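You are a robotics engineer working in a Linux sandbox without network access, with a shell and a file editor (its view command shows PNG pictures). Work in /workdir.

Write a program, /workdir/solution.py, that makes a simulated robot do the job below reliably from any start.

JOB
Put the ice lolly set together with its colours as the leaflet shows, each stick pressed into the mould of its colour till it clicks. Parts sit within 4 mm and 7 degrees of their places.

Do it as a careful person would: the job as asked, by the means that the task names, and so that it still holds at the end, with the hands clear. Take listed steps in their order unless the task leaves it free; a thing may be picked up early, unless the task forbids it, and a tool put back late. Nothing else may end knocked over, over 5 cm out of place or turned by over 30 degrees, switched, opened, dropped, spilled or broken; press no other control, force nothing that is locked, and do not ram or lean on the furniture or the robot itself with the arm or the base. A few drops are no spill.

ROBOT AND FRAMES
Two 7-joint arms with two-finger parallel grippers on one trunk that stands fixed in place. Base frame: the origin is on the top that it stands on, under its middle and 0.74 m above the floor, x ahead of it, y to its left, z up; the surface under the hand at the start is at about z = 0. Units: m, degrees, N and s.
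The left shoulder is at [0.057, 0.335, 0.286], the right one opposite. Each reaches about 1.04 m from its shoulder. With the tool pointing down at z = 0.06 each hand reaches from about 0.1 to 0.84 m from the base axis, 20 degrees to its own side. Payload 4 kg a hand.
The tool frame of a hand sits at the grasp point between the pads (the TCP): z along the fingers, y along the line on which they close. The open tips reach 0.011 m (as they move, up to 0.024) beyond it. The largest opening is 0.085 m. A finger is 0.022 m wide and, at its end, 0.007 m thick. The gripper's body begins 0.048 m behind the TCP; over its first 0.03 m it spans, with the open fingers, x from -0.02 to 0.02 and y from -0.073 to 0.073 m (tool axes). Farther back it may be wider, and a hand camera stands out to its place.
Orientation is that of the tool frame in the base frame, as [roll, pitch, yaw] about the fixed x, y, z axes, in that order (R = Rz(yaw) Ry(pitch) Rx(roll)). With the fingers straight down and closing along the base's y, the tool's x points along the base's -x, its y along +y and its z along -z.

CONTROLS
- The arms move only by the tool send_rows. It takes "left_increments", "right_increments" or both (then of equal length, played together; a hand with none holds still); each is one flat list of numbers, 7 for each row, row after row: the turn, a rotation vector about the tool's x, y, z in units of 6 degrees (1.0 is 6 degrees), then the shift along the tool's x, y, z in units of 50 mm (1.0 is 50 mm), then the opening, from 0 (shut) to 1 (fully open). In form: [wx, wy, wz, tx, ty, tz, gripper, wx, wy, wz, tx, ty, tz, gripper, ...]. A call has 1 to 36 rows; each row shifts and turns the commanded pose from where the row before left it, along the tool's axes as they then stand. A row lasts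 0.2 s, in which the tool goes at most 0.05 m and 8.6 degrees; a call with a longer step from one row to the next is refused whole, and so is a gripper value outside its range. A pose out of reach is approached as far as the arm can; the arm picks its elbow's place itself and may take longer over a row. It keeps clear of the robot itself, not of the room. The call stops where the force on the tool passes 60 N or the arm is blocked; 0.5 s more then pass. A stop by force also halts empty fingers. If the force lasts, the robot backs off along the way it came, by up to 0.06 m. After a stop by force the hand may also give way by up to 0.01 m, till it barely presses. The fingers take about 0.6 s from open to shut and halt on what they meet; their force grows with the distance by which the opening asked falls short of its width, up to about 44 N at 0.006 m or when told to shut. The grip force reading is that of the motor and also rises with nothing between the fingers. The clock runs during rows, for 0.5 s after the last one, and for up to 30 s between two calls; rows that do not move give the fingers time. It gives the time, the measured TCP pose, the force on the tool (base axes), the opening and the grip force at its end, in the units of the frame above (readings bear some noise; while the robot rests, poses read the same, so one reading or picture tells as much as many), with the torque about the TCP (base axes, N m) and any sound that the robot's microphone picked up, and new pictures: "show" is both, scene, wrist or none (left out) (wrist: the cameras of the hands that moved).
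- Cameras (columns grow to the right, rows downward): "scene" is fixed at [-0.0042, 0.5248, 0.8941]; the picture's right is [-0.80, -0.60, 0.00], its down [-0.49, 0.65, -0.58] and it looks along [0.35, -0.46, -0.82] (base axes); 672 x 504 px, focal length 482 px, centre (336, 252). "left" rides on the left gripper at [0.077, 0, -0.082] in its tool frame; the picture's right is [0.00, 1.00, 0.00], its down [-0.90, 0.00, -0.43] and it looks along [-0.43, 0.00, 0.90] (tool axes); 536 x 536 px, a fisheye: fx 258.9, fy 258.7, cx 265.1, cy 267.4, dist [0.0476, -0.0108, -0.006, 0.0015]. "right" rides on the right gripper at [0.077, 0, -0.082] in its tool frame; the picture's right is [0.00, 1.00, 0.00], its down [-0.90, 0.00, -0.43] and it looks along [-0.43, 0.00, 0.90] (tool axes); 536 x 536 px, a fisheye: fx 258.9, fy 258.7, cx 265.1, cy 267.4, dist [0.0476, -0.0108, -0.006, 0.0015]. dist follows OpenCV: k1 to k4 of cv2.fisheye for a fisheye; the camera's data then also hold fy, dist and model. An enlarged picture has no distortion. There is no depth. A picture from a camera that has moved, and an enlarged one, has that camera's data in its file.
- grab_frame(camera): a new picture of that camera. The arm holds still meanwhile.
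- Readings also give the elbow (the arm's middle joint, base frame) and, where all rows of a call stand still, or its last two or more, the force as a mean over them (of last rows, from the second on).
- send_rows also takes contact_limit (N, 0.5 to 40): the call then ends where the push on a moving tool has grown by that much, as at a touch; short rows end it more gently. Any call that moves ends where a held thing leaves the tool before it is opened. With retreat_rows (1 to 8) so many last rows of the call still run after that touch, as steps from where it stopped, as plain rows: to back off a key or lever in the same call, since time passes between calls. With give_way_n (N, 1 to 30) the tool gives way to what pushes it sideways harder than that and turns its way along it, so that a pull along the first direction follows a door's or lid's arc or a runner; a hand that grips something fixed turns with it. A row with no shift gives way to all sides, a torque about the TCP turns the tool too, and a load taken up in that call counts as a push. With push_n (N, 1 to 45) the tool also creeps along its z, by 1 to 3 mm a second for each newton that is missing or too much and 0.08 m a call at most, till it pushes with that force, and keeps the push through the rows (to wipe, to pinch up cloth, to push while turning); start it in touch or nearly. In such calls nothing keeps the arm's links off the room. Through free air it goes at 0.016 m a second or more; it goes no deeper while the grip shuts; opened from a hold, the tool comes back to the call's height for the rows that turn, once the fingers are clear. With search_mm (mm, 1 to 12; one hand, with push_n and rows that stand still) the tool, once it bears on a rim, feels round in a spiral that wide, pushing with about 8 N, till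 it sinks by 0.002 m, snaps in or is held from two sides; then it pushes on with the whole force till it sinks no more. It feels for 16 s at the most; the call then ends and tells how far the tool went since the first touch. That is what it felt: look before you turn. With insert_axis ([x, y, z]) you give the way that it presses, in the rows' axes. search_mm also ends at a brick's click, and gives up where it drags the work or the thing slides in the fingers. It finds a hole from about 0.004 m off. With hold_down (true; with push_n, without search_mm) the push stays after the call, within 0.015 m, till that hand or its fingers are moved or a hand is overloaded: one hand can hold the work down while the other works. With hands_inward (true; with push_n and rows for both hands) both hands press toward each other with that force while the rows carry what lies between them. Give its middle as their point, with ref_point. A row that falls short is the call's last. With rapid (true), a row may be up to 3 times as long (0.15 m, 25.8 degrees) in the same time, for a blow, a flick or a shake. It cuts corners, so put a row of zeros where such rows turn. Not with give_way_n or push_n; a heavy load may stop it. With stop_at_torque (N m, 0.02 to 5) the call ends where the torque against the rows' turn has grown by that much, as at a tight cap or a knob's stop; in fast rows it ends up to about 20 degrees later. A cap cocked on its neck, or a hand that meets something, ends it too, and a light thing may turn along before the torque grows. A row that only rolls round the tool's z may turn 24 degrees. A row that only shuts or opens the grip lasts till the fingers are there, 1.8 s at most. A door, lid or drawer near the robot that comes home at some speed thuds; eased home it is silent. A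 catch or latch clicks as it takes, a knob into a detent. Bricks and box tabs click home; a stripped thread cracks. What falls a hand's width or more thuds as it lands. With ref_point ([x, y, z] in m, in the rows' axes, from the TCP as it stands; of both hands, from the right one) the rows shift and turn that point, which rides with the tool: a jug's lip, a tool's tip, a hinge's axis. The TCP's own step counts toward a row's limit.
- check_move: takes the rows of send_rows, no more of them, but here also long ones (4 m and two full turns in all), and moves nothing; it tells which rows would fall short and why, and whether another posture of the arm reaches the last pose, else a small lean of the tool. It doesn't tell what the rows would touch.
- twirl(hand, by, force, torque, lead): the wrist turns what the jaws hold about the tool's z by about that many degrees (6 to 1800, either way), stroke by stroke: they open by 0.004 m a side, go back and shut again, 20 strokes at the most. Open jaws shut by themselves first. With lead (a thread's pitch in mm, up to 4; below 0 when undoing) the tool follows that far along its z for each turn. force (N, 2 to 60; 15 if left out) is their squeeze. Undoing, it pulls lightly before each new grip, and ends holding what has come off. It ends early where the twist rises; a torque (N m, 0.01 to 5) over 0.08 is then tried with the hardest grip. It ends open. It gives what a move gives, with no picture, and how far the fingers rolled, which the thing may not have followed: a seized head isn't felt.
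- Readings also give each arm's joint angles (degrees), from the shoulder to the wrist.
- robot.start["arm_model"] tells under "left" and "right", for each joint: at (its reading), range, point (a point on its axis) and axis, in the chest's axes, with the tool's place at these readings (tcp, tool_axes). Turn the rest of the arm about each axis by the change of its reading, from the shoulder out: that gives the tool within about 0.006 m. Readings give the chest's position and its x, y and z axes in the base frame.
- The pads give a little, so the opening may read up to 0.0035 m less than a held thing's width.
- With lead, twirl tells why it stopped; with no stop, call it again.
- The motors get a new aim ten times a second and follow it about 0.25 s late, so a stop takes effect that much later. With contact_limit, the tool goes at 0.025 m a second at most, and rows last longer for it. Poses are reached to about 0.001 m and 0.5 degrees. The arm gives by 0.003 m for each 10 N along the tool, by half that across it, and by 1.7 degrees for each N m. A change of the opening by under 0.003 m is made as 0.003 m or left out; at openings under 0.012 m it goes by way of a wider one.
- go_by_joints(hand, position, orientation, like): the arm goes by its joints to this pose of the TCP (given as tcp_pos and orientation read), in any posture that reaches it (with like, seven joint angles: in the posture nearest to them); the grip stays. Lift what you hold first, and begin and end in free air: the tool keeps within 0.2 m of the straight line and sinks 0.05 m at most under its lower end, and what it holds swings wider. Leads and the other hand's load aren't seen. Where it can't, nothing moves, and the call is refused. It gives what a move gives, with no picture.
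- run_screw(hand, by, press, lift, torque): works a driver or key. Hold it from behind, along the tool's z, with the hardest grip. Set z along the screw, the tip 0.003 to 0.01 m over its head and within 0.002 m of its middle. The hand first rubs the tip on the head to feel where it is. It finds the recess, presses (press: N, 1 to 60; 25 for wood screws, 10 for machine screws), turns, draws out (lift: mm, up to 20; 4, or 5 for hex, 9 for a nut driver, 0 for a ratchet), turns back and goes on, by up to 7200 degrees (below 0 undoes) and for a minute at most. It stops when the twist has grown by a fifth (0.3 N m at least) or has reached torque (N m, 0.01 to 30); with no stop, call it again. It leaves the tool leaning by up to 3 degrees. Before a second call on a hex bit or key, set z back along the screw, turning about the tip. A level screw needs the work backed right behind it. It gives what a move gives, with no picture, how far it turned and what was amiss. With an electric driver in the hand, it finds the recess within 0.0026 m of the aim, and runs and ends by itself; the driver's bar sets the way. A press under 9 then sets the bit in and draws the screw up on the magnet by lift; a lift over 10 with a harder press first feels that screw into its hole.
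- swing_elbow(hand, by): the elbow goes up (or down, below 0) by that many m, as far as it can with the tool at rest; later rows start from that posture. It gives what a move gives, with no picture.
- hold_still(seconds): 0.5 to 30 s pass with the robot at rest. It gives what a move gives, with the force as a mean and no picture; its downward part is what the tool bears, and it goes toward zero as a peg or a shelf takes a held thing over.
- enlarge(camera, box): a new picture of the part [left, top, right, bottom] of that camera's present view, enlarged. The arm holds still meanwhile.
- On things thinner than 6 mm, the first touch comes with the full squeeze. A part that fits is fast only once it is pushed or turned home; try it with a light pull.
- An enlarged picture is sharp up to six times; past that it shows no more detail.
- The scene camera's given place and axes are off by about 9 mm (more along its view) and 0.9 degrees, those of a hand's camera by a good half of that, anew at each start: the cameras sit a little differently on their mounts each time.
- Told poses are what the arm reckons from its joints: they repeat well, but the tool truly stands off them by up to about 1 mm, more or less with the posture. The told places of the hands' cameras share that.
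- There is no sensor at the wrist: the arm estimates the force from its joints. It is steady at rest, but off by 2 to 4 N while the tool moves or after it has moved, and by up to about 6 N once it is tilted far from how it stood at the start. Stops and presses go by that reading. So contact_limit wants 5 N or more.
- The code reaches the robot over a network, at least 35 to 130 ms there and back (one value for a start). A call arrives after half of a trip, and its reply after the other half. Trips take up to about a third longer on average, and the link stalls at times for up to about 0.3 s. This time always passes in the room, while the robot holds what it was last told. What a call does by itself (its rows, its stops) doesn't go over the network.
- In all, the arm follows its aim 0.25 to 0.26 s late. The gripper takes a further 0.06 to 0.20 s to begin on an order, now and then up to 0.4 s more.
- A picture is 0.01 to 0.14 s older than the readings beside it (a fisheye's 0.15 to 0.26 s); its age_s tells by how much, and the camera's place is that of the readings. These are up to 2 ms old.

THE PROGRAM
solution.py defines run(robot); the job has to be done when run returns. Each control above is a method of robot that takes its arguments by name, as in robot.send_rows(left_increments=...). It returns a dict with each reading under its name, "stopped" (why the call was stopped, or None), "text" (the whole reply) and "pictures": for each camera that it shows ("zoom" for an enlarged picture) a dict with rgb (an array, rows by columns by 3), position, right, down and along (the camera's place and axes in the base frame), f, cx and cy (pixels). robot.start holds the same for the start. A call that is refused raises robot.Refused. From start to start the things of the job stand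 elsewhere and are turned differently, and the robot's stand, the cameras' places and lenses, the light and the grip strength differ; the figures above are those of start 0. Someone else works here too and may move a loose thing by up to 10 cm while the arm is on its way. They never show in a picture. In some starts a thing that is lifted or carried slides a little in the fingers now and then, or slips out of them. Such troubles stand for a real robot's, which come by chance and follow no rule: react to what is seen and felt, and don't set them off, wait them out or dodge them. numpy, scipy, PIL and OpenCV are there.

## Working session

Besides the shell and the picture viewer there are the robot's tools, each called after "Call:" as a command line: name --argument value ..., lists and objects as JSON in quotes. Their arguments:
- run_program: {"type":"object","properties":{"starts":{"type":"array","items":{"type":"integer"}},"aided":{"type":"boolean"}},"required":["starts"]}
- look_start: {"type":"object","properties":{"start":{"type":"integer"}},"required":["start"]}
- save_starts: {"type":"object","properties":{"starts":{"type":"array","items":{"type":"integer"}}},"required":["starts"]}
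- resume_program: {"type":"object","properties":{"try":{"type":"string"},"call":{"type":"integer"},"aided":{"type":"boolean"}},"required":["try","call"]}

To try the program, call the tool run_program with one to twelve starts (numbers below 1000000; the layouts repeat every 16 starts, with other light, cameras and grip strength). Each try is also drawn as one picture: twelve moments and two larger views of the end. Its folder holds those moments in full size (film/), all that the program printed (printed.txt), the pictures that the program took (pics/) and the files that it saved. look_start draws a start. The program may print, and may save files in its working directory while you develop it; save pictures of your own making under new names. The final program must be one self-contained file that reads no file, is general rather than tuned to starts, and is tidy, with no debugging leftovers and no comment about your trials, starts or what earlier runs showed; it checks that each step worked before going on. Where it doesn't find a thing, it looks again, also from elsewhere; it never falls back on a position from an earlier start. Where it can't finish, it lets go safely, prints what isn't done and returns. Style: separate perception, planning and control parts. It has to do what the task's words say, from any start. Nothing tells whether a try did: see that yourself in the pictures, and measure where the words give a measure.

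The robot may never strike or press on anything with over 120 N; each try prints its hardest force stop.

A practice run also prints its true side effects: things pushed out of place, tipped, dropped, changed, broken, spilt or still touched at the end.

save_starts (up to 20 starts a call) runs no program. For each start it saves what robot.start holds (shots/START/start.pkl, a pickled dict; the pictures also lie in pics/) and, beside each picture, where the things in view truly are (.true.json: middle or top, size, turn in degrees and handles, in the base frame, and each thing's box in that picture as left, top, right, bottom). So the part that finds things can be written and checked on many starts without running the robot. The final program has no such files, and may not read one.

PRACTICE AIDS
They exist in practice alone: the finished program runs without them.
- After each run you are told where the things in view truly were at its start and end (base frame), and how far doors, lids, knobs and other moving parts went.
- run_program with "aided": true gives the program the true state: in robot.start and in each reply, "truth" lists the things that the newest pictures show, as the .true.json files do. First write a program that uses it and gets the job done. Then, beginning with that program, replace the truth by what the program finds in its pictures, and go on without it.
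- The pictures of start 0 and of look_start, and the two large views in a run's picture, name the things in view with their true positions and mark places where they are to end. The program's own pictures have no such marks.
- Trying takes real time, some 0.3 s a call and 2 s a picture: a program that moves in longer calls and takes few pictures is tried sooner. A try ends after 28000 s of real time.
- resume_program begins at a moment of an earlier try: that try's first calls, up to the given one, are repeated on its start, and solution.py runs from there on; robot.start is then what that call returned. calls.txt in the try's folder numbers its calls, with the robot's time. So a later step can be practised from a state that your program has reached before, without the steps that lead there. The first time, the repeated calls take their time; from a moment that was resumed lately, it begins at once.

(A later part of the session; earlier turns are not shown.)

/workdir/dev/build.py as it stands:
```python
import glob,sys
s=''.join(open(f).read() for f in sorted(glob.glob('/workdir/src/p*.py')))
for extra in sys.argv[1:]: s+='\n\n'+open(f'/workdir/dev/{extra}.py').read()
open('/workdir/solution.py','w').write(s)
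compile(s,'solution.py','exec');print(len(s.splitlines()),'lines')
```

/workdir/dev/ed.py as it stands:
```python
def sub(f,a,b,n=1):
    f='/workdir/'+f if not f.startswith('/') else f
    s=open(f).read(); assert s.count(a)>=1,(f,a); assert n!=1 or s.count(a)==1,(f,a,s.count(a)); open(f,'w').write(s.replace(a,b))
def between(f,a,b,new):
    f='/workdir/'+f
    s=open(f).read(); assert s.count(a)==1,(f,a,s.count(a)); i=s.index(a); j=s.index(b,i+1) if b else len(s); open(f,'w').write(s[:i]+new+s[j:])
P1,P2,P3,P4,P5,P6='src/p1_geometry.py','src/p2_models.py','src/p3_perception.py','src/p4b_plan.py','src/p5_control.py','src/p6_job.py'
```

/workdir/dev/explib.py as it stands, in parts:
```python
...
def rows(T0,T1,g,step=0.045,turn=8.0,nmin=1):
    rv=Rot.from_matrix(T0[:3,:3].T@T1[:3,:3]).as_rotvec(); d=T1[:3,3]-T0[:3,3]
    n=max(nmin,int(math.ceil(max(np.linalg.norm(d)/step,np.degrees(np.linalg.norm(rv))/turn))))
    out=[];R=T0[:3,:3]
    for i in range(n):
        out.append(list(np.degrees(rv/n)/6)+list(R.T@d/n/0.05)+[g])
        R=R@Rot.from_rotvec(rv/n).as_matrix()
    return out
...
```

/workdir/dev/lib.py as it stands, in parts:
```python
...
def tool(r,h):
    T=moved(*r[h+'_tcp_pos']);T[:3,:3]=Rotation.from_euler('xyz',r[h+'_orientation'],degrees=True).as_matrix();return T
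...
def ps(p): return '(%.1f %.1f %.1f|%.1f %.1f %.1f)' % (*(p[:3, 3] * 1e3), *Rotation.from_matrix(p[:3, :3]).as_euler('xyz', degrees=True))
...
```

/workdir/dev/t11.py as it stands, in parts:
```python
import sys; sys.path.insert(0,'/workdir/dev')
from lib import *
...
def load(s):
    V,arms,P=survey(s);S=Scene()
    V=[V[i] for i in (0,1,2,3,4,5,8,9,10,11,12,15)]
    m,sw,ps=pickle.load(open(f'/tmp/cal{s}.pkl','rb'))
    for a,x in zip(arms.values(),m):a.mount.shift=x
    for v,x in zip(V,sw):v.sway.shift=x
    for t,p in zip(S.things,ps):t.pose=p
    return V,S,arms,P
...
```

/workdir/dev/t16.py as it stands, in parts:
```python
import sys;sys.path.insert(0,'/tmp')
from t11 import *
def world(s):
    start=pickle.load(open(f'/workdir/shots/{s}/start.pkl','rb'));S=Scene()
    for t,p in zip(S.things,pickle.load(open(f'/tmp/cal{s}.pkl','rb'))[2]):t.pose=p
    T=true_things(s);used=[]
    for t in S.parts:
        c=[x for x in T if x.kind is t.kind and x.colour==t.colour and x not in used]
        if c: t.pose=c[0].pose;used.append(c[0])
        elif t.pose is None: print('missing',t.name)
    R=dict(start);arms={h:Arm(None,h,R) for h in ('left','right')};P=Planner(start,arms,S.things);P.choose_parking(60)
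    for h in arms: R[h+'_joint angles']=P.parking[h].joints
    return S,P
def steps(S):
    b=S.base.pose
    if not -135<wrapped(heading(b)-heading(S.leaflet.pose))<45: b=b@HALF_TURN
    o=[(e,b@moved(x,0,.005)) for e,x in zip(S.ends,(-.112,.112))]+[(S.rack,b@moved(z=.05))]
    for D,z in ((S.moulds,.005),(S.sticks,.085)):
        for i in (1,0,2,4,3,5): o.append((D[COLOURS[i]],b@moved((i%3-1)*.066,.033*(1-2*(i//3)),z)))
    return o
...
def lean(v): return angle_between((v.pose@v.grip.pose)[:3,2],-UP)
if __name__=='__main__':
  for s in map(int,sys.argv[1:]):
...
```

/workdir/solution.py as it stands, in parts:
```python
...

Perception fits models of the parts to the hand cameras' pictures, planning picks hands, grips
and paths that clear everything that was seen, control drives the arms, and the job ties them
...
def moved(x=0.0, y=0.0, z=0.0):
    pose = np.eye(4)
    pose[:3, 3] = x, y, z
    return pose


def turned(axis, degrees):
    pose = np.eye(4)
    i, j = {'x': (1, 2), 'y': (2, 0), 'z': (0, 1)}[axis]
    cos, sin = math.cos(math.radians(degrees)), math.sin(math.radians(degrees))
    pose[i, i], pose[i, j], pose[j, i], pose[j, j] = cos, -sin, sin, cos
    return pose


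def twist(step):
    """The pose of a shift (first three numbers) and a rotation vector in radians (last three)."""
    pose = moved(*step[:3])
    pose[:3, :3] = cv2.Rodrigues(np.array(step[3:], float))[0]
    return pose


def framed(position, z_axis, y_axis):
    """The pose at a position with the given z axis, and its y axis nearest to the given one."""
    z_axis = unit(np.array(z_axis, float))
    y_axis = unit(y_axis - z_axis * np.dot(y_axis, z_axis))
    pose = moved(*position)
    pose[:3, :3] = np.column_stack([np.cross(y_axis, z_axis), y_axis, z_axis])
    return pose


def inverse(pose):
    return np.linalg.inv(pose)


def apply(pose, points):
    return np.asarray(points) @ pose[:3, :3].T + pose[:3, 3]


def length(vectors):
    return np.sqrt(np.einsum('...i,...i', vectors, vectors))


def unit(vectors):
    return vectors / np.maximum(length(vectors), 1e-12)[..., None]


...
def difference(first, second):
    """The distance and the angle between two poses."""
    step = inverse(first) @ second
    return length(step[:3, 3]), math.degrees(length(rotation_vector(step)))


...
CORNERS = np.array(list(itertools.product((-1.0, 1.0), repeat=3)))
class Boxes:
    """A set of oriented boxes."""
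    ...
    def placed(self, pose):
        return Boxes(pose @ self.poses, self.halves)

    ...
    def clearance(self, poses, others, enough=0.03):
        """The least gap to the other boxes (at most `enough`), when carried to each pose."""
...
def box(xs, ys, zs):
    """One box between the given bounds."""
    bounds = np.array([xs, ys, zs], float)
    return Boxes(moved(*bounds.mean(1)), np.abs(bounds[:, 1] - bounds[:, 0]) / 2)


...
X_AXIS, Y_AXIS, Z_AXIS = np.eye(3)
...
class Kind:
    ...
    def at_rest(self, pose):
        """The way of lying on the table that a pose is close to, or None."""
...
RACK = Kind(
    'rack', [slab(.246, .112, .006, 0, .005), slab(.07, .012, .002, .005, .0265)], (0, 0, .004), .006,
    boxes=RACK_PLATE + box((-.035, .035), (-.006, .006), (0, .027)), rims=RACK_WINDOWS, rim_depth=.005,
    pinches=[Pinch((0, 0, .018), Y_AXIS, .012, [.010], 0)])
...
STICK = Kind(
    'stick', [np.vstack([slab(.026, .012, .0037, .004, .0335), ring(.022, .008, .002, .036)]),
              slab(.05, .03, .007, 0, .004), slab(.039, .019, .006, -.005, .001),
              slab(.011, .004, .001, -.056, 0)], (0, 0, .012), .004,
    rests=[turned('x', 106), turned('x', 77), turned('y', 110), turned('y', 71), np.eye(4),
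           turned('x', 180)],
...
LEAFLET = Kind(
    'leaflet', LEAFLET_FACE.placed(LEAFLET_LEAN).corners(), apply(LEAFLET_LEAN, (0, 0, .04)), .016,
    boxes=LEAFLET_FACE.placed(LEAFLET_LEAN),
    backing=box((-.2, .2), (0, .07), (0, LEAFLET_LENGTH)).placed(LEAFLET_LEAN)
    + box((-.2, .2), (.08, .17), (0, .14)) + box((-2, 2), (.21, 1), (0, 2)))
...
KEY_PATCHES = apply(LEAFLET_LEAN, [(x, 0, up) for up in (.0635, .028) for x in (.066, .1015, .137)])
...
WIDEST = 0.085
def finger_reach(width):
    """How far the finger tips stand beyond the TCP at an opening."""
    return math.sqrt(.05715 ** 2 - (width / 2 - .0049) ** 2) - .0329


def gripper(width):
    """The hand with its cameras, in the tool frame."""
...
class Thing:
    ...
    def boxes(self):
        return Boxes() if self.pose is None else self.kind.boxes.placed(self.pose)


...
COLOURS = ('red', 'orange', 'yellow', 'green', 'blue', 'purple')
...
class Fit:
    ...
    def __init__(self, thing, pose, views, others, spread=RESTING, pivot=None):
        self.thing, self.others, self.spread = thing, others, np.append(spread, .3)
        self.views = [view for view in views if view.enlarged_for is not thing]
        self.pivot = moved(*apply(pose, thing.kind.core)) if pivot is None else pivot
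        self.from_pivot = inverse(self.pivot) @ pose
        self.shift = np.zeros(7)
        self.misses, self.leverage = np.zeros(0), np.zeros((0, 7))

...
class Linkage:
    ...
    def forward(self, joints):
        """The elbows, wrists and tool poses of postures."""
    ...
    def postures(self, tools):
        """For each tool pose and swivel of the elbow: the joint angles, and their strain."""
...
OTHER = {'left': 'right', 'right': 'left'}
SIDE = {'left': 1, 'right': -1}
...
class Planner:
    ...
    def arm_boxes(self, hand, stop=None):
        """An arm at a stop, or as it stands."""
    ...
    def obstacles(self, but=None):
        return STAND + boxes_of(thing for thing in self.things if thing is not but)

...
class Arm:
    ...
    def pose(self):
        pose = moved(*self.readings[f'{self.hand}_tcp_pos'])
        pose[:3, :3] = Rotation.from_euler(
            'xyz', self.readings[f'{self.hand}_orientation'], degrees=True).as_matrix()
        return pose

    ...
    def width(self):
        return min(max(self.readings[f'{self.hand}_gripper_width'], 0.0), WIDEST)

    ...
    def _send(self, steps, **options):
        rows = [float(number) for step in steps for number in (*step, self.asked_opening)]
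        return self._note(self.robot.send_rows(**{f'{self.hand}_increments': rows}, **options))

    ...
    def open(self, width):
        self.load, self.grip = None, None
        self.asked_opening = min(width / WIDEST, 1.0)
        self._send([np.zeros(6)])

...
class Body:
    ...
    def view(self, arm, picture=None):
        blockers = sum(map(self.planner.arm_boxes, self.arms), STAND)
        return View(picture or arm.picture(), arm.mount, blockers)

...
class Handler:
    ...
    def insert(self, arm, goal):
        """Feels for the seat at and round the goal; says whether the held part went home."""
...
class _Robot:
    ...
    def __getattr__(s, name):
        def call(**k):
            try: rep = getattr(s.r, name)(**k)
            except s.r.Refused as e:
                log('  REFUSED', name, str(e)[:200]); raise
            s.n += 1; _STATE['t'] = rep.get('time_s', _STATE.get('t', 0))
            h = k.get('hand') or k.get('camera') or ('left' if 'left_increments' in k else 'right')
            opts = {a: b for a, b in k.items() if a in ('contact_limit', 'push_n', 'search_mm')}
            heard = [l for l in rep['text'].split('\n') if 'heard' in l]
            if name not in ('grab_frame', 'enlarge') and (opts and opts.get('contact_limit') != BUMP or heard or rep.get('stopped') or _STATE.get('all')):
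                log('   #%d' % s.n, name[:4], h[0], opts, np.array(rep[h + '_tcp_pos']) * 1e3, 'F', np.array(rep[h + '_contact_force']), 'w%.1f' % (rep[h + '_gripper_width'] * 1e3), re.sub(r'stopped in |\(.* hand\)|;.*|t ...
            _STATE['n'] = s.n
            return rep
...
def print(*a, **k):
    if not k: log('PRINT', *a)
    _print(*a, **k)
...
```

```bash
cd /workdir; cat > /tmp/e9.py <<'E'
exec(open('/workdir/dev/ed.py').read())
sub(P3,"self.views = [view for view in views if view.enlarged_for is not thing]\n","self.views = [view for view in views if view.enlarged_for is not thing] or views\n")
E
python /tmp/e9.py; python dev/build.py dbg
cat > dev/fake.py <<'E'
# fake.py LAYOUT [drop=k,k..] [move=k] : runs solution.py (dbg build) on a crude kinematic mock; output in /tmp/fake<LAYOUT>
import sys,os;sys.path.insert(0,'/workdir/dev')
from t16 import *
from scipy.spatial import ConvexHull
RGB=dict(white=(225,222,212),grey=(135,137,138),wood=(190,145,85),red=(200,35,35),orange=(215,105,20),yellow=(215,190,30),green=(60,165,55),blue=(35,95,200),purple=(120,50,170))
@functools.cache
def planes(kind): return [np.unique(ConvexHull(h).equations.round(6),axis=0) for h in kind.hulls]
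@functools.cache
def skin(kind):
    r=np.random.default_rng(0);o=[]
    for h in kind.hulls:
        t=h[ConvexHull(h).simplices];a=length(np.cross(t[:,1]-t[:,0],t[:,2]-t[:,0]));k=r.choice(len(t),int(a.sum()*6e5),p=a/a.sum());o.append((t[k]*r.dirichlet([1,1,1],len(k))[...,None]).sum(1))
    return np.vstack(o)
def inring(p,rg):
    e=np.roll(rg,-1,0)-rg;return (e[:,0]*(p[:,None,1]-rg[:,1])-e[:,1]*(p[:,None,0]-rg[:,0])>=0).all(1)
class Fake:
    class Refused(Exception):pass
    def __init__(s,lay,opt):
        s.S,s.P=world(lay);s.opt=opt;s.R=s.P.arms['left'].readings;st=pickle.load(open(f'/workdir/shots/{lay}/start.pkl','rb'));s.R.update(st);s.t=0;s.rng=np.random.default_rng(opt.get('seed',[0])[0])
        s.cam={h:inverse(tool(st,h))@framed(st['pictures'][h]['position'],st['pictures'][h]['along'],np.array(st['pictures'][h]['down'])) for h in SIDE};s.lens=st['pictures']
        for t in s.S.things:
            if t.pose is None: t.pose=moved(.3,-.5)@t.kind.rests[0]
        s.held={h:None for h in SIDE};s.carries=0;s.free=0;s.start=dict(st,pictures={h:s.shot(h) for h in SIDE});s.seat={t:g for t,g in steps(s.S)}
    def pose(s,h): return tool(s.R,h)
    def shot(s,h,box=None):
        L=s.lens[h];C=s.pose(h)@s.cam[h];out={k:L[k] for k in ('f','fy','cx','cy','dist')}
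        def unfish(u,v):
            x,y=(u-L['cx'])/L['f'],(v-L['cy'])/L['fy'];r=np.hypot(x,y)+1e-9;a=np.linspace(0,1.6,400);th=np.interp(r,a*np.polyval([*L['dist'][::-1],1],a*a),a)
            return np.stack([x/r*np.sin(th),y/r*np.sin(th),np.cos(th)],-1)
        u,v=np.meshgrid(np.arange(536)+.5,np.arange(536)+.5)
        if box is None: rays=unfish(u,v)
        else:
            m=unfish(np.array((box[0]+box[2])/2),np.array((box[1]+box[3])/2));C=C@framed((0,0,0),m,Y_AXIS);f=L['f']*536/(box[2]-box[0]);out=dict(f=f,cx=268,cy=268);rays=unit(np.stack([(u-268)/f,(v-268)/f,u*0+1],-1))
        rays=(rays.reshape(-1,3)@C[:3,:3].T).astype(np.float32);eye=C[:3,3]
        D=np.where(rays[:,2]<-1e-3,-eye[2]/np.minimum(rays[:,2],-1e-3),9.);p=eye+rays*D[:,None];l=apply(inverse(s.S.leaflet.pose),p)
        im=np.where(((l[:,1]<.21)&(l[:,1]>-.9)&(abs(l[:,0])<.8))[:,None],[85.,115,108],[60.,45,35])
        def hull(eq,pose,pts,col,kind=None,k=0):
            c=apply(pose,pts.mean(0))-eye;r=length(pts-pts.mean(0)).max();d=length(c)
            i=np.flatnonzero(rays@c>np.sqrt(d*d-r*r)) if d>r else np.arange(len(rays))
            if not len(i):return
            o=apply(inverse(pose),eye);w=rays[i]@pose[:3,:3].astype(np.float32);den=w@eq[:,:3].T.astype(np.float32)+1e-12;t=-(eq[:,:3]@o+eq[:,3]).astype(np.float32)/den
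            tin=np.where(den<0,t,-9);j=tin.argmax(1);t0=tin[np.arange(len(i)),j];t1=np.where(den>0,t,9).min(1);ok=(t0<t1)&(t0>0)&(t0<D[i]);i,j,t0,t1,w=i[ok],j[ok],t0[ok],t1[ok],w[ok]
            n=eq[j,:3]@pose[:3,:3].T;c=np.array(col)*(.8+.2*n@[.3,.2,.93])[:,None];q=o+w*t0[:,None];keep=np.ones(len(i),bool)
            for rg in kind.rims if kind else ():
                top=np.flatnonzero(abs(q[:,2]-rg[0,2])<1e-4);top=top[inring(q[top],rg)]
                if kind is RACK: keep[top[inring((o+w*t1[:,None])[top],rg)]]=False
                else: c[top]*=.45
            if kind is LEAFLET:
                for patch,name in zip(KEY_PATCHES,COLOURS): c[length(q-patch)<.013]=RGB[name]
            im[i[keep]]=c[keep];D[i[keep]]=t0[keep]
        for t in s.S.things:
            for eq,pts in zip(planes(t.kind),t.kind.hulls): hull(eq,t.pose,pts,RGB[t.colour],t.kind)
        a=s.P.arms[h];B=gripper(a.width).placed(a.pose);B=Boxes(B.poses[:8],B.halves[:8])+s.P.arm_boxes(OTHER[h])
        for pose,half in zip(B.poses,B.halves): hull(np.hstack([np.vstack([np.eye(3),-np.eye(3)]),-np.tile(half,2)[:,None]]),pose,CORNERS*half,(22,22,22))
        return dict(out,rgb=np.clip(im.reshape(536,536,3),0,255).astype(np.uint8),position=C[:3,3],right=C[:3,0],down=C[:3,1],along=C[:3,2])
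    def reply(s,dt,**k): s.t+=dt;return {**{a:b for a,b in s.R.items() if a!='pictures'},'time_s':s.t,'stopped':None,'text':'',**k}
    def grab_frame(s,camera): return s.reply(.1,pictures={camera:s.shot(camera)})
    def enlarge(s,camera,box): return s.reply(.1,pictures={'zoom':s.shot(camera,box)})
    def put(s,h,T,like):
        J,st=s.P.linkages[h].postures(T[None]);s.R[h+'_joint angles']=J[0,np.abs(J[0]-like).max(1).argmin()];s.R[h+'_tcp_pos']=T[:3,3].copy();s.R[h+'_orientation']=Rotation.from_matrix(T[:3,:3]).as_euler('xyz',degrees=True)
        if s.held[h]: s.held[h][0].pose=T@s.held[h][1]
    def knocks(s,h,T):
        for t in s.S.things:
            if all(t is not x[0] for x in s.held.values() if x) and gripper(s.P.arms[h].width).clearance(T,t.boxes()).min()<-.002: print('KNOCK',int(s.t),h,t.name)
    def go_by_joints(s,hand,position,orientation,like):
        j=s.R[hand+'_joint angles'];dt=np.abs(np.subtract(like,j)).max()/20;s.knocks(hand,s.P.linkages[hand].forward(np.linspace(j,like,20))[2][2:-2])
        s.put(hand,tool({'h_tcp_pos':position,'h_orientation':orientation},'h'),like);s.R[hand+'_joint angles']=np.array(like)
        if s.held[hand]:
            s.carries+=1
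            if s.carries in s.opt.get('drop',()): t=s.held[hand][0];s.held[hand]=None;s.R[hand+'_gripper_width']=0.;s.fall(t,.08);print('DROP',t.name,ps(t.pose))
        else:
            s.free+=1
            if s.free in s.opt.get('move',()):
                t=min((t for t in s.S.parts if difference(t.pose,s.seat.get(t,np.eye(4)))[0]>.01),key=lambda t:length(t.core-position));s.fall(t,.1,False);print('MOVE',t.name)
        return s.reply(dt)
    def fall(s,t,far,tumble=True):
        c=t.core
        for k in range(500):
            rest=t.kind.rests[s.rng.integers(min(len(t.kind.rests),4))] if tumble else t.kind.at_rest(t.pose)
            if rest is None: rest=t.kind.rests[0]
            p=moved(*(c[:2]+s.rng.uniform(-1,1,2)*far*(1+k/100)))@turned('z',s.rng.uniform(0,360))@moved(*-apply(rest,t.kind.core)[:2])@rest
            if t.kind.solid.clearance(p[None],s.P.obstacles(t))[0]>.002: t.pose=p;return
    def send_rows(s,contact_limit=None,**k):
        h='left' if 'left_increments' in k else 'right';rows=np.reshape(k[h+'_increments'],(-1,7));out={}
        assert len(rows)<=36 and length(rows[:,3:6]).max()<=1.0001 and length(rows[:,:3]).max()<=1.434,'row too long'
        for r in rows:
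            T=s.pose(h)@twist([*r[3:6]*.05,*np.radians(r[:3]*6)])
            if s.held[h] and not s.held[OTHER[h]]:
                t,rel=s.held[h];p=T@rel;near=[g for x,g in s.seat.items() if x.kind is t.kind and length((g-p)[:2,3])<.0025]
                under=near[0][2,3]-p[2,3] if near else -apply(p,t.kind.points)[:,2].min()
                if under>0 and T[2,3]<s.pose(h)[2,3]-1e-5:
                    s.put(h,moved(z=under)@T,s.R[h+'_joint angles']);out=dict(stopped='touch',text='heard: click' if near and t.kind is STICK and (contact_limit or 0)>20 else '');break
            s.put(h,T,s.R[h+'_joint angles']);w=r[6]*WIDEST;old=s.R[h+'_gripper_width']
            if s.held[h] and w>old:
                t=s.held[h][0];s.held[h]=None
                if not s.held[OTHER[h]] and all(length((g-t.pose)[:3,3])>.004 for g in s.seat.values()):
                    if t.kind.at_rest(t.pose) is None: print('FALLS',t.name);s.fall(t,.02)
                    else: t.pose=t.kind.at_rest(t.pose)
            if not s.held[h] and w<old-.001:
                for t in s.S.parts:
                    q=apply(inverse(T)@t.pose,skin(t.kind));e=finger_reach(old*.6);y=q[(abs(q[:,0])<.011)&(q[:,2]<e)&(q[:,2]>e-.038)&(abs(q[:,1])<old/2),1]
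                    if len(y)>3 and np.ptp(y)>w: s.held[h]=(t,moved(y=-(y.max()+y.min())/2)@inverse(T)@t.pose);w=np.ptp(y);break
            elif s.held[h]: w=old
            s.R[h+'_gripper_width']=w
        s.knocks(h,s.pose(h)[None]);return s.reply(.5+.2*len(rows),**out)
if __name__=='__main__':
    lay=int(sys.argv[1]);opt={a.split('=')[0]:list(map(int,a.split('=')[1].split(','))) for a in sys.argv[2:]}
    F=Fake(lay,opt);d=f'/tmp/fake{lay}';os.system(f'rm -rf {d};mkdir {d}');os.chdir(d);G={}
    exec(compile(open('/workdir/solution.py').read(),'solution.py','exec'),G);t0=time.time();G['run'](F)
    print('lay',lay,'sim %.0f real %.0f'%(F.t,time.time()-t0),'off:',[t.name for t in F.seat if min(length((g-t.pose)[:3,3]) for x,g in F.seat.items() if x.kind is t.kind and x.colour==t.colour)>.004])
E
sed -i "s#/tmp/cal#/workdir/dev/cal/cal#; s#sys.path.insert(0,'/tmp')#sys.path.insert(0,'/workdir/dev')#" dev/t16.py dev/t11.py
export OMP_NUM_THREADS=1; (timeout 560 python dev/fake.py 0 > /tmp/o1 2>&1 & timeout 560 python dev/fake.py 2 > /tmp/o2 2>&1; wait); tail -n 12 /tmp/o1 /tmp/o2; tail -n 2 /tmp/fake0/log.txt | cut -c1-150
```

```text
1942 lines
==> /tmp/o1 <==
Trying again: the rack is not where it was.
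Trying again: the rack is not where it was.
Trying again: the rack is not where it was.
Trying again: the rack is not where it was.
Trying again: the rack is not where it was.
Trying again: the rack is not where it was.
Trying again: the rack is not where it was.
Trying again: the rack is not where it was.
Trying again: the rack is not where it was.
Giving up: the orange mould keeps going wrong.
Not done: red mould, orange mould, yellow mould, green mould, blue mould, purple mould, red stick, orange stick, yellow stick, green stick, blue stick, purple stick.
lay 0 sim 827 real 297 off: ['orange mould', 'red mould', 'yellow mould', 'blue mould', 'green mould', 'purple mould', 'orange stick', 'red stick', 'yellow stick', 'blue stick', 'green stick', 'purple stick']

==> /tmp/o2 <==
    ~~~~~~~~~~~~~~^^^^^
  File "solution.py", line 1460, in park
    self.go(arm, self.planner.parking[arm.hand])
    ~~~~~~~^^^^^^^^^^^^^^^^^^^^^^^^^^^^^^^^^^^^^
  File "solution.py", line 1456, in go
    for waypoint in self.planner.route(arm.hand, stop):
                    ~~~~~~~~~~~~~~~~~~^^^^^^^^^^^^^^^^
  File "solution.py", line 1209, in route
    raise Trouble(f'there is no clear way for the {hand} arm')
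Trouble: there is no clear way for the left arm

lay 2 sim 332 real 127 off: ['red mould', 'yellow mould', 'blue mould', 'green mould', 'purple mould', 'orange stick', 'red stick', 'yellow stick', 'blue stick', 'green stick', 'purple stick']
  827 PRINT Not done: red mould, orange mould, yellow mould, green mould, blue mould, purple mould, red stick, orange stick, yellow stick, green stick
  827 END real 297 cpu 294
```

```bash
cd /workdir; wc -l src/*; cat src/p6_job.py
```

```text
  176 src/p1_geometry.py
  198 src/p2_models.py
  566 src/p3_perception.py
   75 src/p4a_kin.py
  316 src/p4b_plan.py
  146 src/p5_control.py
  367 src/p6_job.py
 1844 total


# ======================================================================================
# The job
# ======================================================================================

# From where the left hand first looks round, and its wrist's roll there; the right one mirrors it.
LOOKOUTS = ((.47, .24, .37, 120), (.45, -.02, .37, 40), (.25, .22, .36, -40), (.22, -.02, .33, -120))
# For each kind of part: how far above its seat it hangs clear, how far above it the tight part of
# the way begins, and how much play it has there.
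Fitting = namedtuple('Fitting', 'clear tight play')
FITTINGS = {END: Fitting(.010, .010, .0008), RACK: Fitting(.011, .011, .002),
            MOULD: Fitting(.051, .051, .003), STICK: Fitting(.056, .006, .0015)}
# The forces with which a stick is pressed, till it clicks.
PRESSES = (25, 38)
# Where to feel for a seat: along and across it in units of the play, and turned by degrees.
NUDGES = ((0, 0, 0), (0, 0, 0), (1, 0, 0), (-1, 0, 0), (0, 1, 0), (0, -1, 0), (0, 0, .8), (0, 0, -.8))


class Scout:
    """Moves the hands' cameras about to find things."""

    def __init__(self, body, scene):
        self.body, self.scene, self.planner = body, scene, body.planner
        self.table = None

    def look_round(self, start):
        """Views of the whole table from high above."""
        body = self.body
        views = [body.view(arm, start['pictures'][hand]) for hand, arm in body.arms.items()]
        for arm in body.arms.values():
            arm.glide(moved(z=max(LOOKOUTS[0][2] - arm.pose[2, 3], 0)) @ arm.pose, .04)
        self.planner.choose_parking(0)
        for hand in ('right', 'left'):
            arm = body.arms[hand]
            for x, y, z, roll in LOOKOUTS:
                place = np.array([x, SIDE[hand] * y, z])
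                way = place - self.planner.linkages[hand].shoulder
                yaw = math.degrees(math.atan2(way[1], way[0])) + 180 - SIDE[hand] * roll
                stop = self.planner.best_stop(hand, [pointing_down(place, yaw)])
                if stop:
                    body.go_alone(arm, stop)
                    views.append(body.view(arm))
            body.park(arm)
            views.append(body.view(arm))
        return views

    def look_at(self, point, height=.2, count=2):
        """Views of a point from several sides, by whichever hand is better placed."""
        views = []
        for hand in sorted(SIDE, key=lambda hand: (self.body.arms[hand].load is not None,
                                                   length(point - self.body.arms[hand].pose[:3, 3]))):
            while len(views) < count:
                stop = self.planner.viewpoint(hand, point, height, [view.pose[:3, 3] for view in views])
                if stop is None:
                    break
                arm = self.body.arms[hand]
                if arm.load is None and arm.width < WIDEST - .005:
                    self.body.go_alone(arm, stop)
                    arm.open(WIDEST)
                self.body.go_alone(arm, stop)
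                views.append(self.body.view(arm))
        return views

    def survey(self, start):
        """Finds everything; returns the colours of the six places as the leaflet shows them."""
        scene = self.scene
        views = self.look_round(start)
        scene.find_landmarks(views)
        self.table = table_grid(views)
        for thing in scene.landmarks:
            if thing.lost:
                self.locate(thing, views)
        self.planner.choose_parking(60)
        for part in scene.parts:
            if part.lost:
                scene.find(part, views, scene.SURE)
        for part in scene.parts:
            if part.lost:
                self.locate(part, views)
        self.table = table_grid(views, boxes_of(scene.parts))
        for _ in range(3):
            order = scene.colour_order(views)
            if order:
                return order
            views = self.look_at(apply(scene.leaflet.pose, KEY_PATCHES.mean(0) - [0, .06, 0]))
        raise Trouble('the colours on the leaflet cannot be made out')

    def locate(self, thing, views):
        """Looks where a thing seems to be, else where least was seen; adds what it sees to the views."""
        scene, points = self.scene, self.table[0]
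        remoteness = 1.0 if thing.pose is None else 1 + (length(points[:, :2] - thing.core[:2]) / .1) ** 2
        for gone in [part for part in scene.parts if part.seated] if thing.seated else [thing]:
            gone.pose = None
        tried = np.zeros(len(points))
        for attempt in range(14):
            fit = scene.best_fit(thing, views, anywhere=attempt > 1) if views else None
            spot = apply(fit.pose, thing.kind.core) if fit and fit.quality > .2 else None
            seen = spot is not None and exposure(views, spot[None], fit.others)[0]
            if spot is not None and fit.quality > (scene.GOOD if seen > 4 else scene.SURE) and seen > .6:
                scene.note(thing, fit.pose)
                return
            if spot is None or seen > 8 or tried[length(points - spot).argmin()] > 1.5:
                boxes = scene.others(thing)
                covered = (STAND + boxes).distances(points + .01 * UP).min(1) < .012
                need = (exposure(views, points + .01 * UP, boxes) + .05 + 2 * tried) * remoteness
                spot = points[np.where(covered, np.inf, need).argmin()]
            tried += np.exp(-(length(points[:, :2] - spot[:2]) / .08) ** 2)
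            views += self.look_at(spot, .24 if thing.kind.cell < .005 else .3)
        raise Missing(f'the {thing.name} is nowhere to be seen')

    def find_lost(self):
        views = []
        for thing in self.scene.things:
            if thing.lost:
                self.locate(thing, views)

    def verify(self, view):
        """Makes sure that all things near the camera are still where they were."""
        scene, loads = self.scene, [arm.load for arm in self.body.arms.values()]
        absent = scene.absent([thing for thing in scene.things
                               if thing not in loads and (thing is scene.anchor or not thing.seated)], view)
        for thing in absent:
            thing.lost = True
        if absent:
            raise Trouble(f'the {absent[0].name} is not where it was')


class Handler:
    """Picks parts up, passes them from hand to hand, and puts them in their places."""

    def __init__(self, body, scene, scout):
        self.body, self.scene, self.scout, self.planner = body, scene, scout, body.planner

    def look(self, arm, thing, spread=PINCHED):
        """Close views of a thing; the hold on what is held and the things round it are checked in them."""
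        views = self.body.close_views(arm, thing)
        if arm.load:
            self.check_hold(arm, views, spread)
        self.scout.verify(views[0])
        return views

    def close_in(self, arm, part, grip):
        """Takes the last step to a part and shuts the fingers on it; else backs off."""
        target = part.pose @ grip.pose
        arm.feel(target)
        if difference(arm.pose, target)[0] < .005:
            arm.shut()
            if arm.grips(grip.width):
                return
        arm.open(grip.opening)
        arm.glide(arm.pose @ moved(z=-BACK_OFF))
        raise Trouble(f'the {arm.hand} hand missed the {part.name}')

    def pick(self, part, visit):
        arm, grip, scene = self.body.arms[visit.hand], visit.grip, self.scene
        arm.open(grip.opening)
        self.body.go_alone(arm, visit.stop)
        views = []
        for back in (BACK_OFF / 2, BACK_OFF / 5):
            views += self.look(arm, part)
            fit = scene.refit(part, views)
            if fit.quality < scene.FAIR:
                part.lost = True
                raise Trouble(f'the {part.name} does not lie as it seemed')
            part.pose = fit.pose
            if not self.planner.visits(arm.hand, part, part.pose, [grip], False)[0]:
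                raise Trouble(f'the {part.name} needs another grip')
            arm.settle(part.pose @ grip.pose @ moved(z=-back), .0006)
        self.close_in(arm, part, grip)
        arm.hold(part, part.pose)
        arm.rise(PICK_LIFT)

    def check_hold(self, arm, views, spread):
        """Sees how the part really sits in the fingers."""
        fit = self.scene.held_fit(arm.load, arm.pose, views, spread)
        if fit.quality < self.scene.FAIR:
            raise Trouble(f'it is unclear how the {arm.load.name} sits in the {arm.hand} hand')
        arm.hold(arm.load, fit.pose)

    def hand_over(self, part, handover):
        body, grip = self.body, handover.taking.grip
        taker, giver = body.arms[handover.taking.hand], body.arms[OTHER[handover.taking.hand]]
        body.go_alone(giver, handover.stop)
        taker.open(grip.opening)
        body.go(taker, handover.taking.stop)
        self.check_hold(giver, body.close_views(giver, part), ASKEW)
        views = []
        for back in (BACK_OFF / 2, BACK_OFF / 5):
            views += body.close_views(taker, part)
            self.check_hold(giver, views, OFFERED)
            if not self.planner.hands_fit(giver.grip, grip, .002):
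                raise Trouble(f'the {part.name} has shifted in the {giver.hand} hand')
            taker.settle(part.pose @ grip.pose @ moved(z=-back), .0006)
        self.close_in(taker, part, grip)
        taker.hold(part, part.pose)
        giver.open(giver.width + HANDOVER_SLACK)
        giver.glide(giver.pose @ moved(z=-BACK_OFF))
        self.check_hold(taker, body.close_views(taker, part), PINCHED)

    def see_stand(self, views):
        scene, anchor = self.scene, self.scene.anchor
        fit = scene.refit(anchor, views)
        if fit.quality < scene.GOOD:
            anchor.lost = True
            raise Trouble(f'the {anchor.name} is not where it was')
        scene.note(anchor, fit.pose)

    def aim(self, arm, goal):
        """Looks at the held part and at its seat; returns the goal as it now appears."""
        scene, part, views = self.scene, arm.load, self.look(arm, arm.load)
        if part is not scene.rack:
            self.see_stand(views)
        seat = scene.base.pose @ part.seat
        if part.kind is STICK:
            mould = scene.moulds[part.colour]
            fit = scene.fitted(mould, mould.pose, views, SEATED)
            if fit.quality > scene.FAIR:
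                seat[:2, 3] = apply(fit.pose, MOULD_HEIGHT * UP)[:2]
        goal = nearest_twin(seat, goal)
        if not self.planner.visits(arm.hand, part, goal, [arm.grip], True)[0]:
            raise Trouble(f'the {part.name} cannot go in as it is held')
        return goal

    @staticmethod
    def push_home(arm, goal):
        """Lowers the held part toward its seat, and presses a stick in; says whether it is home."""
        part, fitting = arm.load, FITTINGS[arm.load.kind]

        def gap():
            return part.pose[2, 3] - goal[2, 3]

        reply = arm.feel(moved(z=-.004) @ goal @ arm.grip.pose, stride=2 * fitting.play)
        if part.kind is STICK:
            return 'click' in reply['text'] or gap() < .012 and any(
                'click' in arm.feel(moved(z=-.02) @ arm.pose, force, .002)['text'] for force in PRESSES)
        if .003 < gap() < fitting.tight - .004:
            arm.feel(moved(z=-.004 - gap()) @ arm.pose, 10, .002)
        return gap() < .003

    def insert(self, arm, goal):
        """Feels for the seat at and round the goal; says whether the held part went home."""
        part, fitting = arm.load, FITTINGS[arm.load.kind]
        for along, across, turn in NUDGES:
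            nudged = goal @ moved(along * fitting.play, across * fitting.play) @ turned('z', turn)
            arm.settle(moved(z=fitting.tight + .005) @ nudged @ arm.grip.pose)
            if self.push_home(arm, nudged):
                return True
            arm.rise(goal[2, 3] + fitting.tight + .006 - part.pose[2, 3])
        return False

    def let_go(self, arm):
        arm.open(arm.width + RELEASE_SLACK)
        arm.glide(arm.pose @ moved(z=-BACK_OFF))

    def fit_in(self, part, visit):
        """Puts a held part into its seat and checks it there."""
        arm, goal, scene = self.body.arms[visit.hand], visit.pose, self.scene
        beside = part is scene.rack and self.planner.stop_beside(arm.hand, visit.stop, goal)
        if beside:
            self.body.go_alone(arm, beside)
            self.see_stand(self.look(arm, scene.base))
        self.body.go_alone(arm, visit.stop)
        goal = self.aim(arm, goal)
        arm.settle(moved(z=FITTINGS[part.kind].clear + .014) @ goal @ arm.grip.pose, .0006)
        goal = self.aim(arm, goal)
        arm.settle(moved(z=FITTINGS[part.kind].clear + .009) @ goal @ arm.grip.pose, .0006)
        if not self.insert(arm, goal):
            arm.rise(goal[2, 3] + PLACE_LIFT - part.pose[2, 3])
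            raise Misfit(f'the {part.name} did not go home')
        self.let_go(arm)
        views = self.body.close_views(arm, part)
        if part is not scene.rack:
            scene.note(scene.anchor, scene.refit(scene.anchor, views).pose)
        scene.confirm_seat(part, views)
        if not part.seated:
            raise Trouble(f'the {part.name} does not sit in its place')

    def lay_down(self, part, visit):
        arm = self.body.arms[visit.hand]
        self.body.go_alone(arm, visit.stop)
        self.look(arm, part, ASKEW)
        arm.settle(moved(z=.012) @ visit.pose @ arm.grip.pose, .001)
        arm.feel(moved(z=-.002) @ visit.pose @ arm.grip.pose, stride=.002)
        self.let_go(arm)
        part.pose = visit.pose


class Job:
    """Builds the set in the leaflet's order."""

    def __init__(self, robot):
        self.robot, self.scene = robot, Scene()
        self.body = Body(robot, self.scene.things)
        self.planner = self.body.planner
        self.scout = Scout(self.body, self.scene)
        self.handler = Handler(self.body, self.scene, self.scout)

    def bring(self, part, goals, put):
        """Works step by step, planning anew each time; says whether `put` has left the part at a goal."""
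        shunned, troubles = [], Counter()
        while troubles.total() < 14:
            plan = None
            try:
                self.scout.find_lost()
                plan = self.planner.transfer(part, goals(), shunned)
                if plan is None or troubles[Misfit] == 2:
                    return False
                if plan.picking:
                    self.handler.pick(part, plan.picking)
                elif plan.handover:
                    self.handler.hand_over(part, plan.handover)
                else:
                    put(part, plan.placing)
                    return True
            except Trouble as trouble:
                print(f'Trying again: {trouble}.')
                troubles[type(trouble)] += 5 if isinstance(trouble, Missing) else 1
                if plan and plan.picking:
                    shunned.append(plan.picking)
        raise Trouble(f'the {part.name} keeps going wrong')

    def seats(self, part):
        return [self.scene.base.pose @ part.seat @ twin for twin in (np.eye(4), HALF_TURN)]

    def set_aside(self, part):
        """Lays a part on the table, if possible where it can be taken straight to its seat."""
        def leads_on(place):
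            laid = copy.copy(part)
            laid.pose = place
            return self.planner.transfer(laid, self.seats(part))

        def places():
            free = self.planner.free_places(part, self.scout.table)
            return list(filter(leads_on, free)) or free

        return self.bring(part, places, self.handler.lay_down)

    def install(self, part):
        for _ in range(4):
            for loose in self.scene.lying_on_stand():
                if loose is not part:
                    self.set_aside(loose)
            if self.bring(part, lambda: self.seats(part), self.handler.fit_in):
                return
            self.set_aside(part)
        raise Trouble(f'there is no way to bring the {part.name} to its place')

    def build(self):
        sequence = self.scene.assign_seats(self.scout.survey(self.robot.start))
        for part in sequence:
            self.install(part)

    def finish(self):
        for arm in self.body.arms.values():
            self.body.park(arm)


def run(robot):
    job = Job(robot)
    try:
        job.build()
    except Trouble as trouble:
        print(f'Giving up: {trouble}.')
    job.finish()
    missing = [part.name for part in job.scene.parts if not part.seated]
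    print(f'Not done: {", ".join(missing)}.' if missing else 'The set is put together.')
```

```bash
cd /workdir; cat src/p5_control.py
```

```text
# ======================================================================================
# Control
# ======================================================================================

TOUCH, BUMP = 6.0, 14.0


class Arm:
    """One arm with its gripper and camera. `readings` is shared by both arms."""

    def __init__(self, robot, hand, readings):
        self.robot, self.hand, self.readings = robot, hand, readings
        self.mount = Slack(.006, .6)
        self.asked_opening = 1.0
        self.load, self.grip = None, None

    @property
    def pose(self):
        pose = moved(*self.readings[f'{self.hand}_tcp_pos'])
        pose[:3, :3] = Rotation.from_euler(
            'xyz', self.readings[f'{self.hand}_orientation'], degrees=True).as_matrix()
        return pose

    @property
    def joints(self):
        return np.array(self.readings[f'{self.hand}_joint angles'])

    @property
    def width(self):
        return min(max(self.readings[f'{self.hand}_gripper_width'], 0.0), WIDEST)

    def body(self):
        """The hand with what it holds, in the tool frame."""
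        load = self.load.kind.solid.placed(inverse(self.grip.pose)) if self.load else Boxes()
        return gripper(self.width) + load

    def grips(self, width):
        """Whether the shut fingers stand as far apart as a thing of that width holds them."""
        return max(.0015, width - .006) < self.width < width + .006

    def _note(self, reply):
        self.readings.update({key: value for key, value in reply.items() if key != 'pictures'})
        if self.load:
            self.load.pose = self.pose @ inverse(self.grip.pose)
            if self.width < max(.0015, self.grip.width - .008):
                dropped, self.load, self.grip = self.load, None, None
                dropped.lost = True
                raise Trouble(f'the {dropped.name} slipped out of the {self.hand} hand')
        return reply

    def _send(self, steps, **options):
        rows = [float(number) for step in steps for number in (*step, self.asked_opening)]
        return self._note(self.robot.send_rows(**{f'{self.hand}_increments': rows}, **options))

    def travel(self, stop):
        """Goes by the joints to a stop."""
        orientation = Rotation.from_matrix(stop.pose[:3, :3]).as_euler('xyz', degrees=True)
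        try:
            self._note(self.robot.go_by_joints(hand=self.hand, position=stop.pose[:3, 3].tolist(),
                                               orientation=orientation.tolist(), like=stop.joints.tolist()))
        except self.robot.Refused as refusal:
            raise Trouble(f'the {self.hand} arm refuses a way: {refusal}') from refusal
        if difference(self.pose, stop.pose)[0] > .02:
            raise Trouble(f'the {self.hand} arm was stopped on its way')

    def glide(self, target, stride=0.02, **options):
        """Goes straight to a pose, by a stride and a turn to match in each row."""
        way = inverse(self.pose) @ target
        turn = rotation_vector(way)
        count = min(36, math.ceil(max(length(way[:3, 3]) / stride, math.degrees(length(turn)) / min(5, 1000 * stride), 1)))
        steps = [(*np.degrees(turn / count) / 6,
                  *Rotation.from_rotvec(-turn * row / count).apply(way[:3, 3]) / count / .05)
                 for row in range(count)]
        return self._send(steps, **options)

    def settle(self, target, tolerance=0.0003):
        """Glides warily to a pose, and again until the readings agree with it."""
        for _ in range(4):
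            distance, angle = difference(self.pose, target)
            if distance < tolerance and angle < 1000 * tolerance or self.feel(target, BUMP, .005)['stopped']:
                break
        if difference(self.pose, target)[0] > .004:
            raise Trouble(f'the {self.hand} arm does not get where it should')

    def feel(self, target, force=TOUCH, stride=.004):
        """Glides slowly to a pose, but only till the hand meets a force."""
        return self.glide(target, stride, contact_limit=force)

    def rise(self, height):
        self.glide(moved(z=height) @ self.pose, .012)

    def open(self, width):
        self.load, self.grip = None, None
        self.asked_opening = min(width / WIDEST, 1.0)
        self._send([np.zeros(6)])

    def shut(self):
        self.asked_opening = 0.0
        self._send([np.zeros(6)] * 2)

    def hold(self, thing, pose):
        """Notes that the fingers hold a thing, which now has that pose."""
        self.load, thing.pose = thing, pose
        self.grip = Grip(inverse(pose) @ self.pose, self.width, self.width, 0)

    def picture(self):
        return self.robot.grab_frame(camera=self.hand)['pictures'][self.hand]

    def enlargement(self, square):
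        return self.robot.enlarge(camera=self.hand, box=square)['pictures']['zoom']


class Body:
    """Both arms, each moved along planned ways."""

    def __init__(self, robot, things):
        readings = dict(robot.start)
        self.arms = {hand: Arm(robot, hand, readings) for hand in SIDE}
        self.planner = Planner(robot.start, self.arms, things)

    def go(self, arm, stop):
        if difference(arm.pose, stop.pose)[0] > .002 or np.abs(arm.joints - stop.joints).max() > 10:
            for waypoint in self.planner.route(arm.hand, stop):
                arm.travel(waypoint)

    def park(self, arm):
        self.go(arm, self.planner.parking[arm.hand])

    def go_alone(self, arm, stop):
        self.park(self.arms[OTHER[arm.hand]])
        self.go(arm, stop)

    def view(self, arm, picture=None):
        blockers = sum(map(self.planner.arm_boxes, self.arms), STAND)
        return View(picture or arm.picture(), arm.mount, blockers)

    def close_views(self, arm, thing):
        """A wide view, and an enlarged one of a thing in it unless that is large enough."""
        wide = self.view(arm)
        square = wide.square_round(apply(thing.pose, thing.kind.points))
        if square[2] - square[0] > 300:
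            return [wide]
        wide.enlarged_for = thing
        return [wide, View(arm.enlargement(square), arm.mount, wide.blockers, wide.gains)]
```

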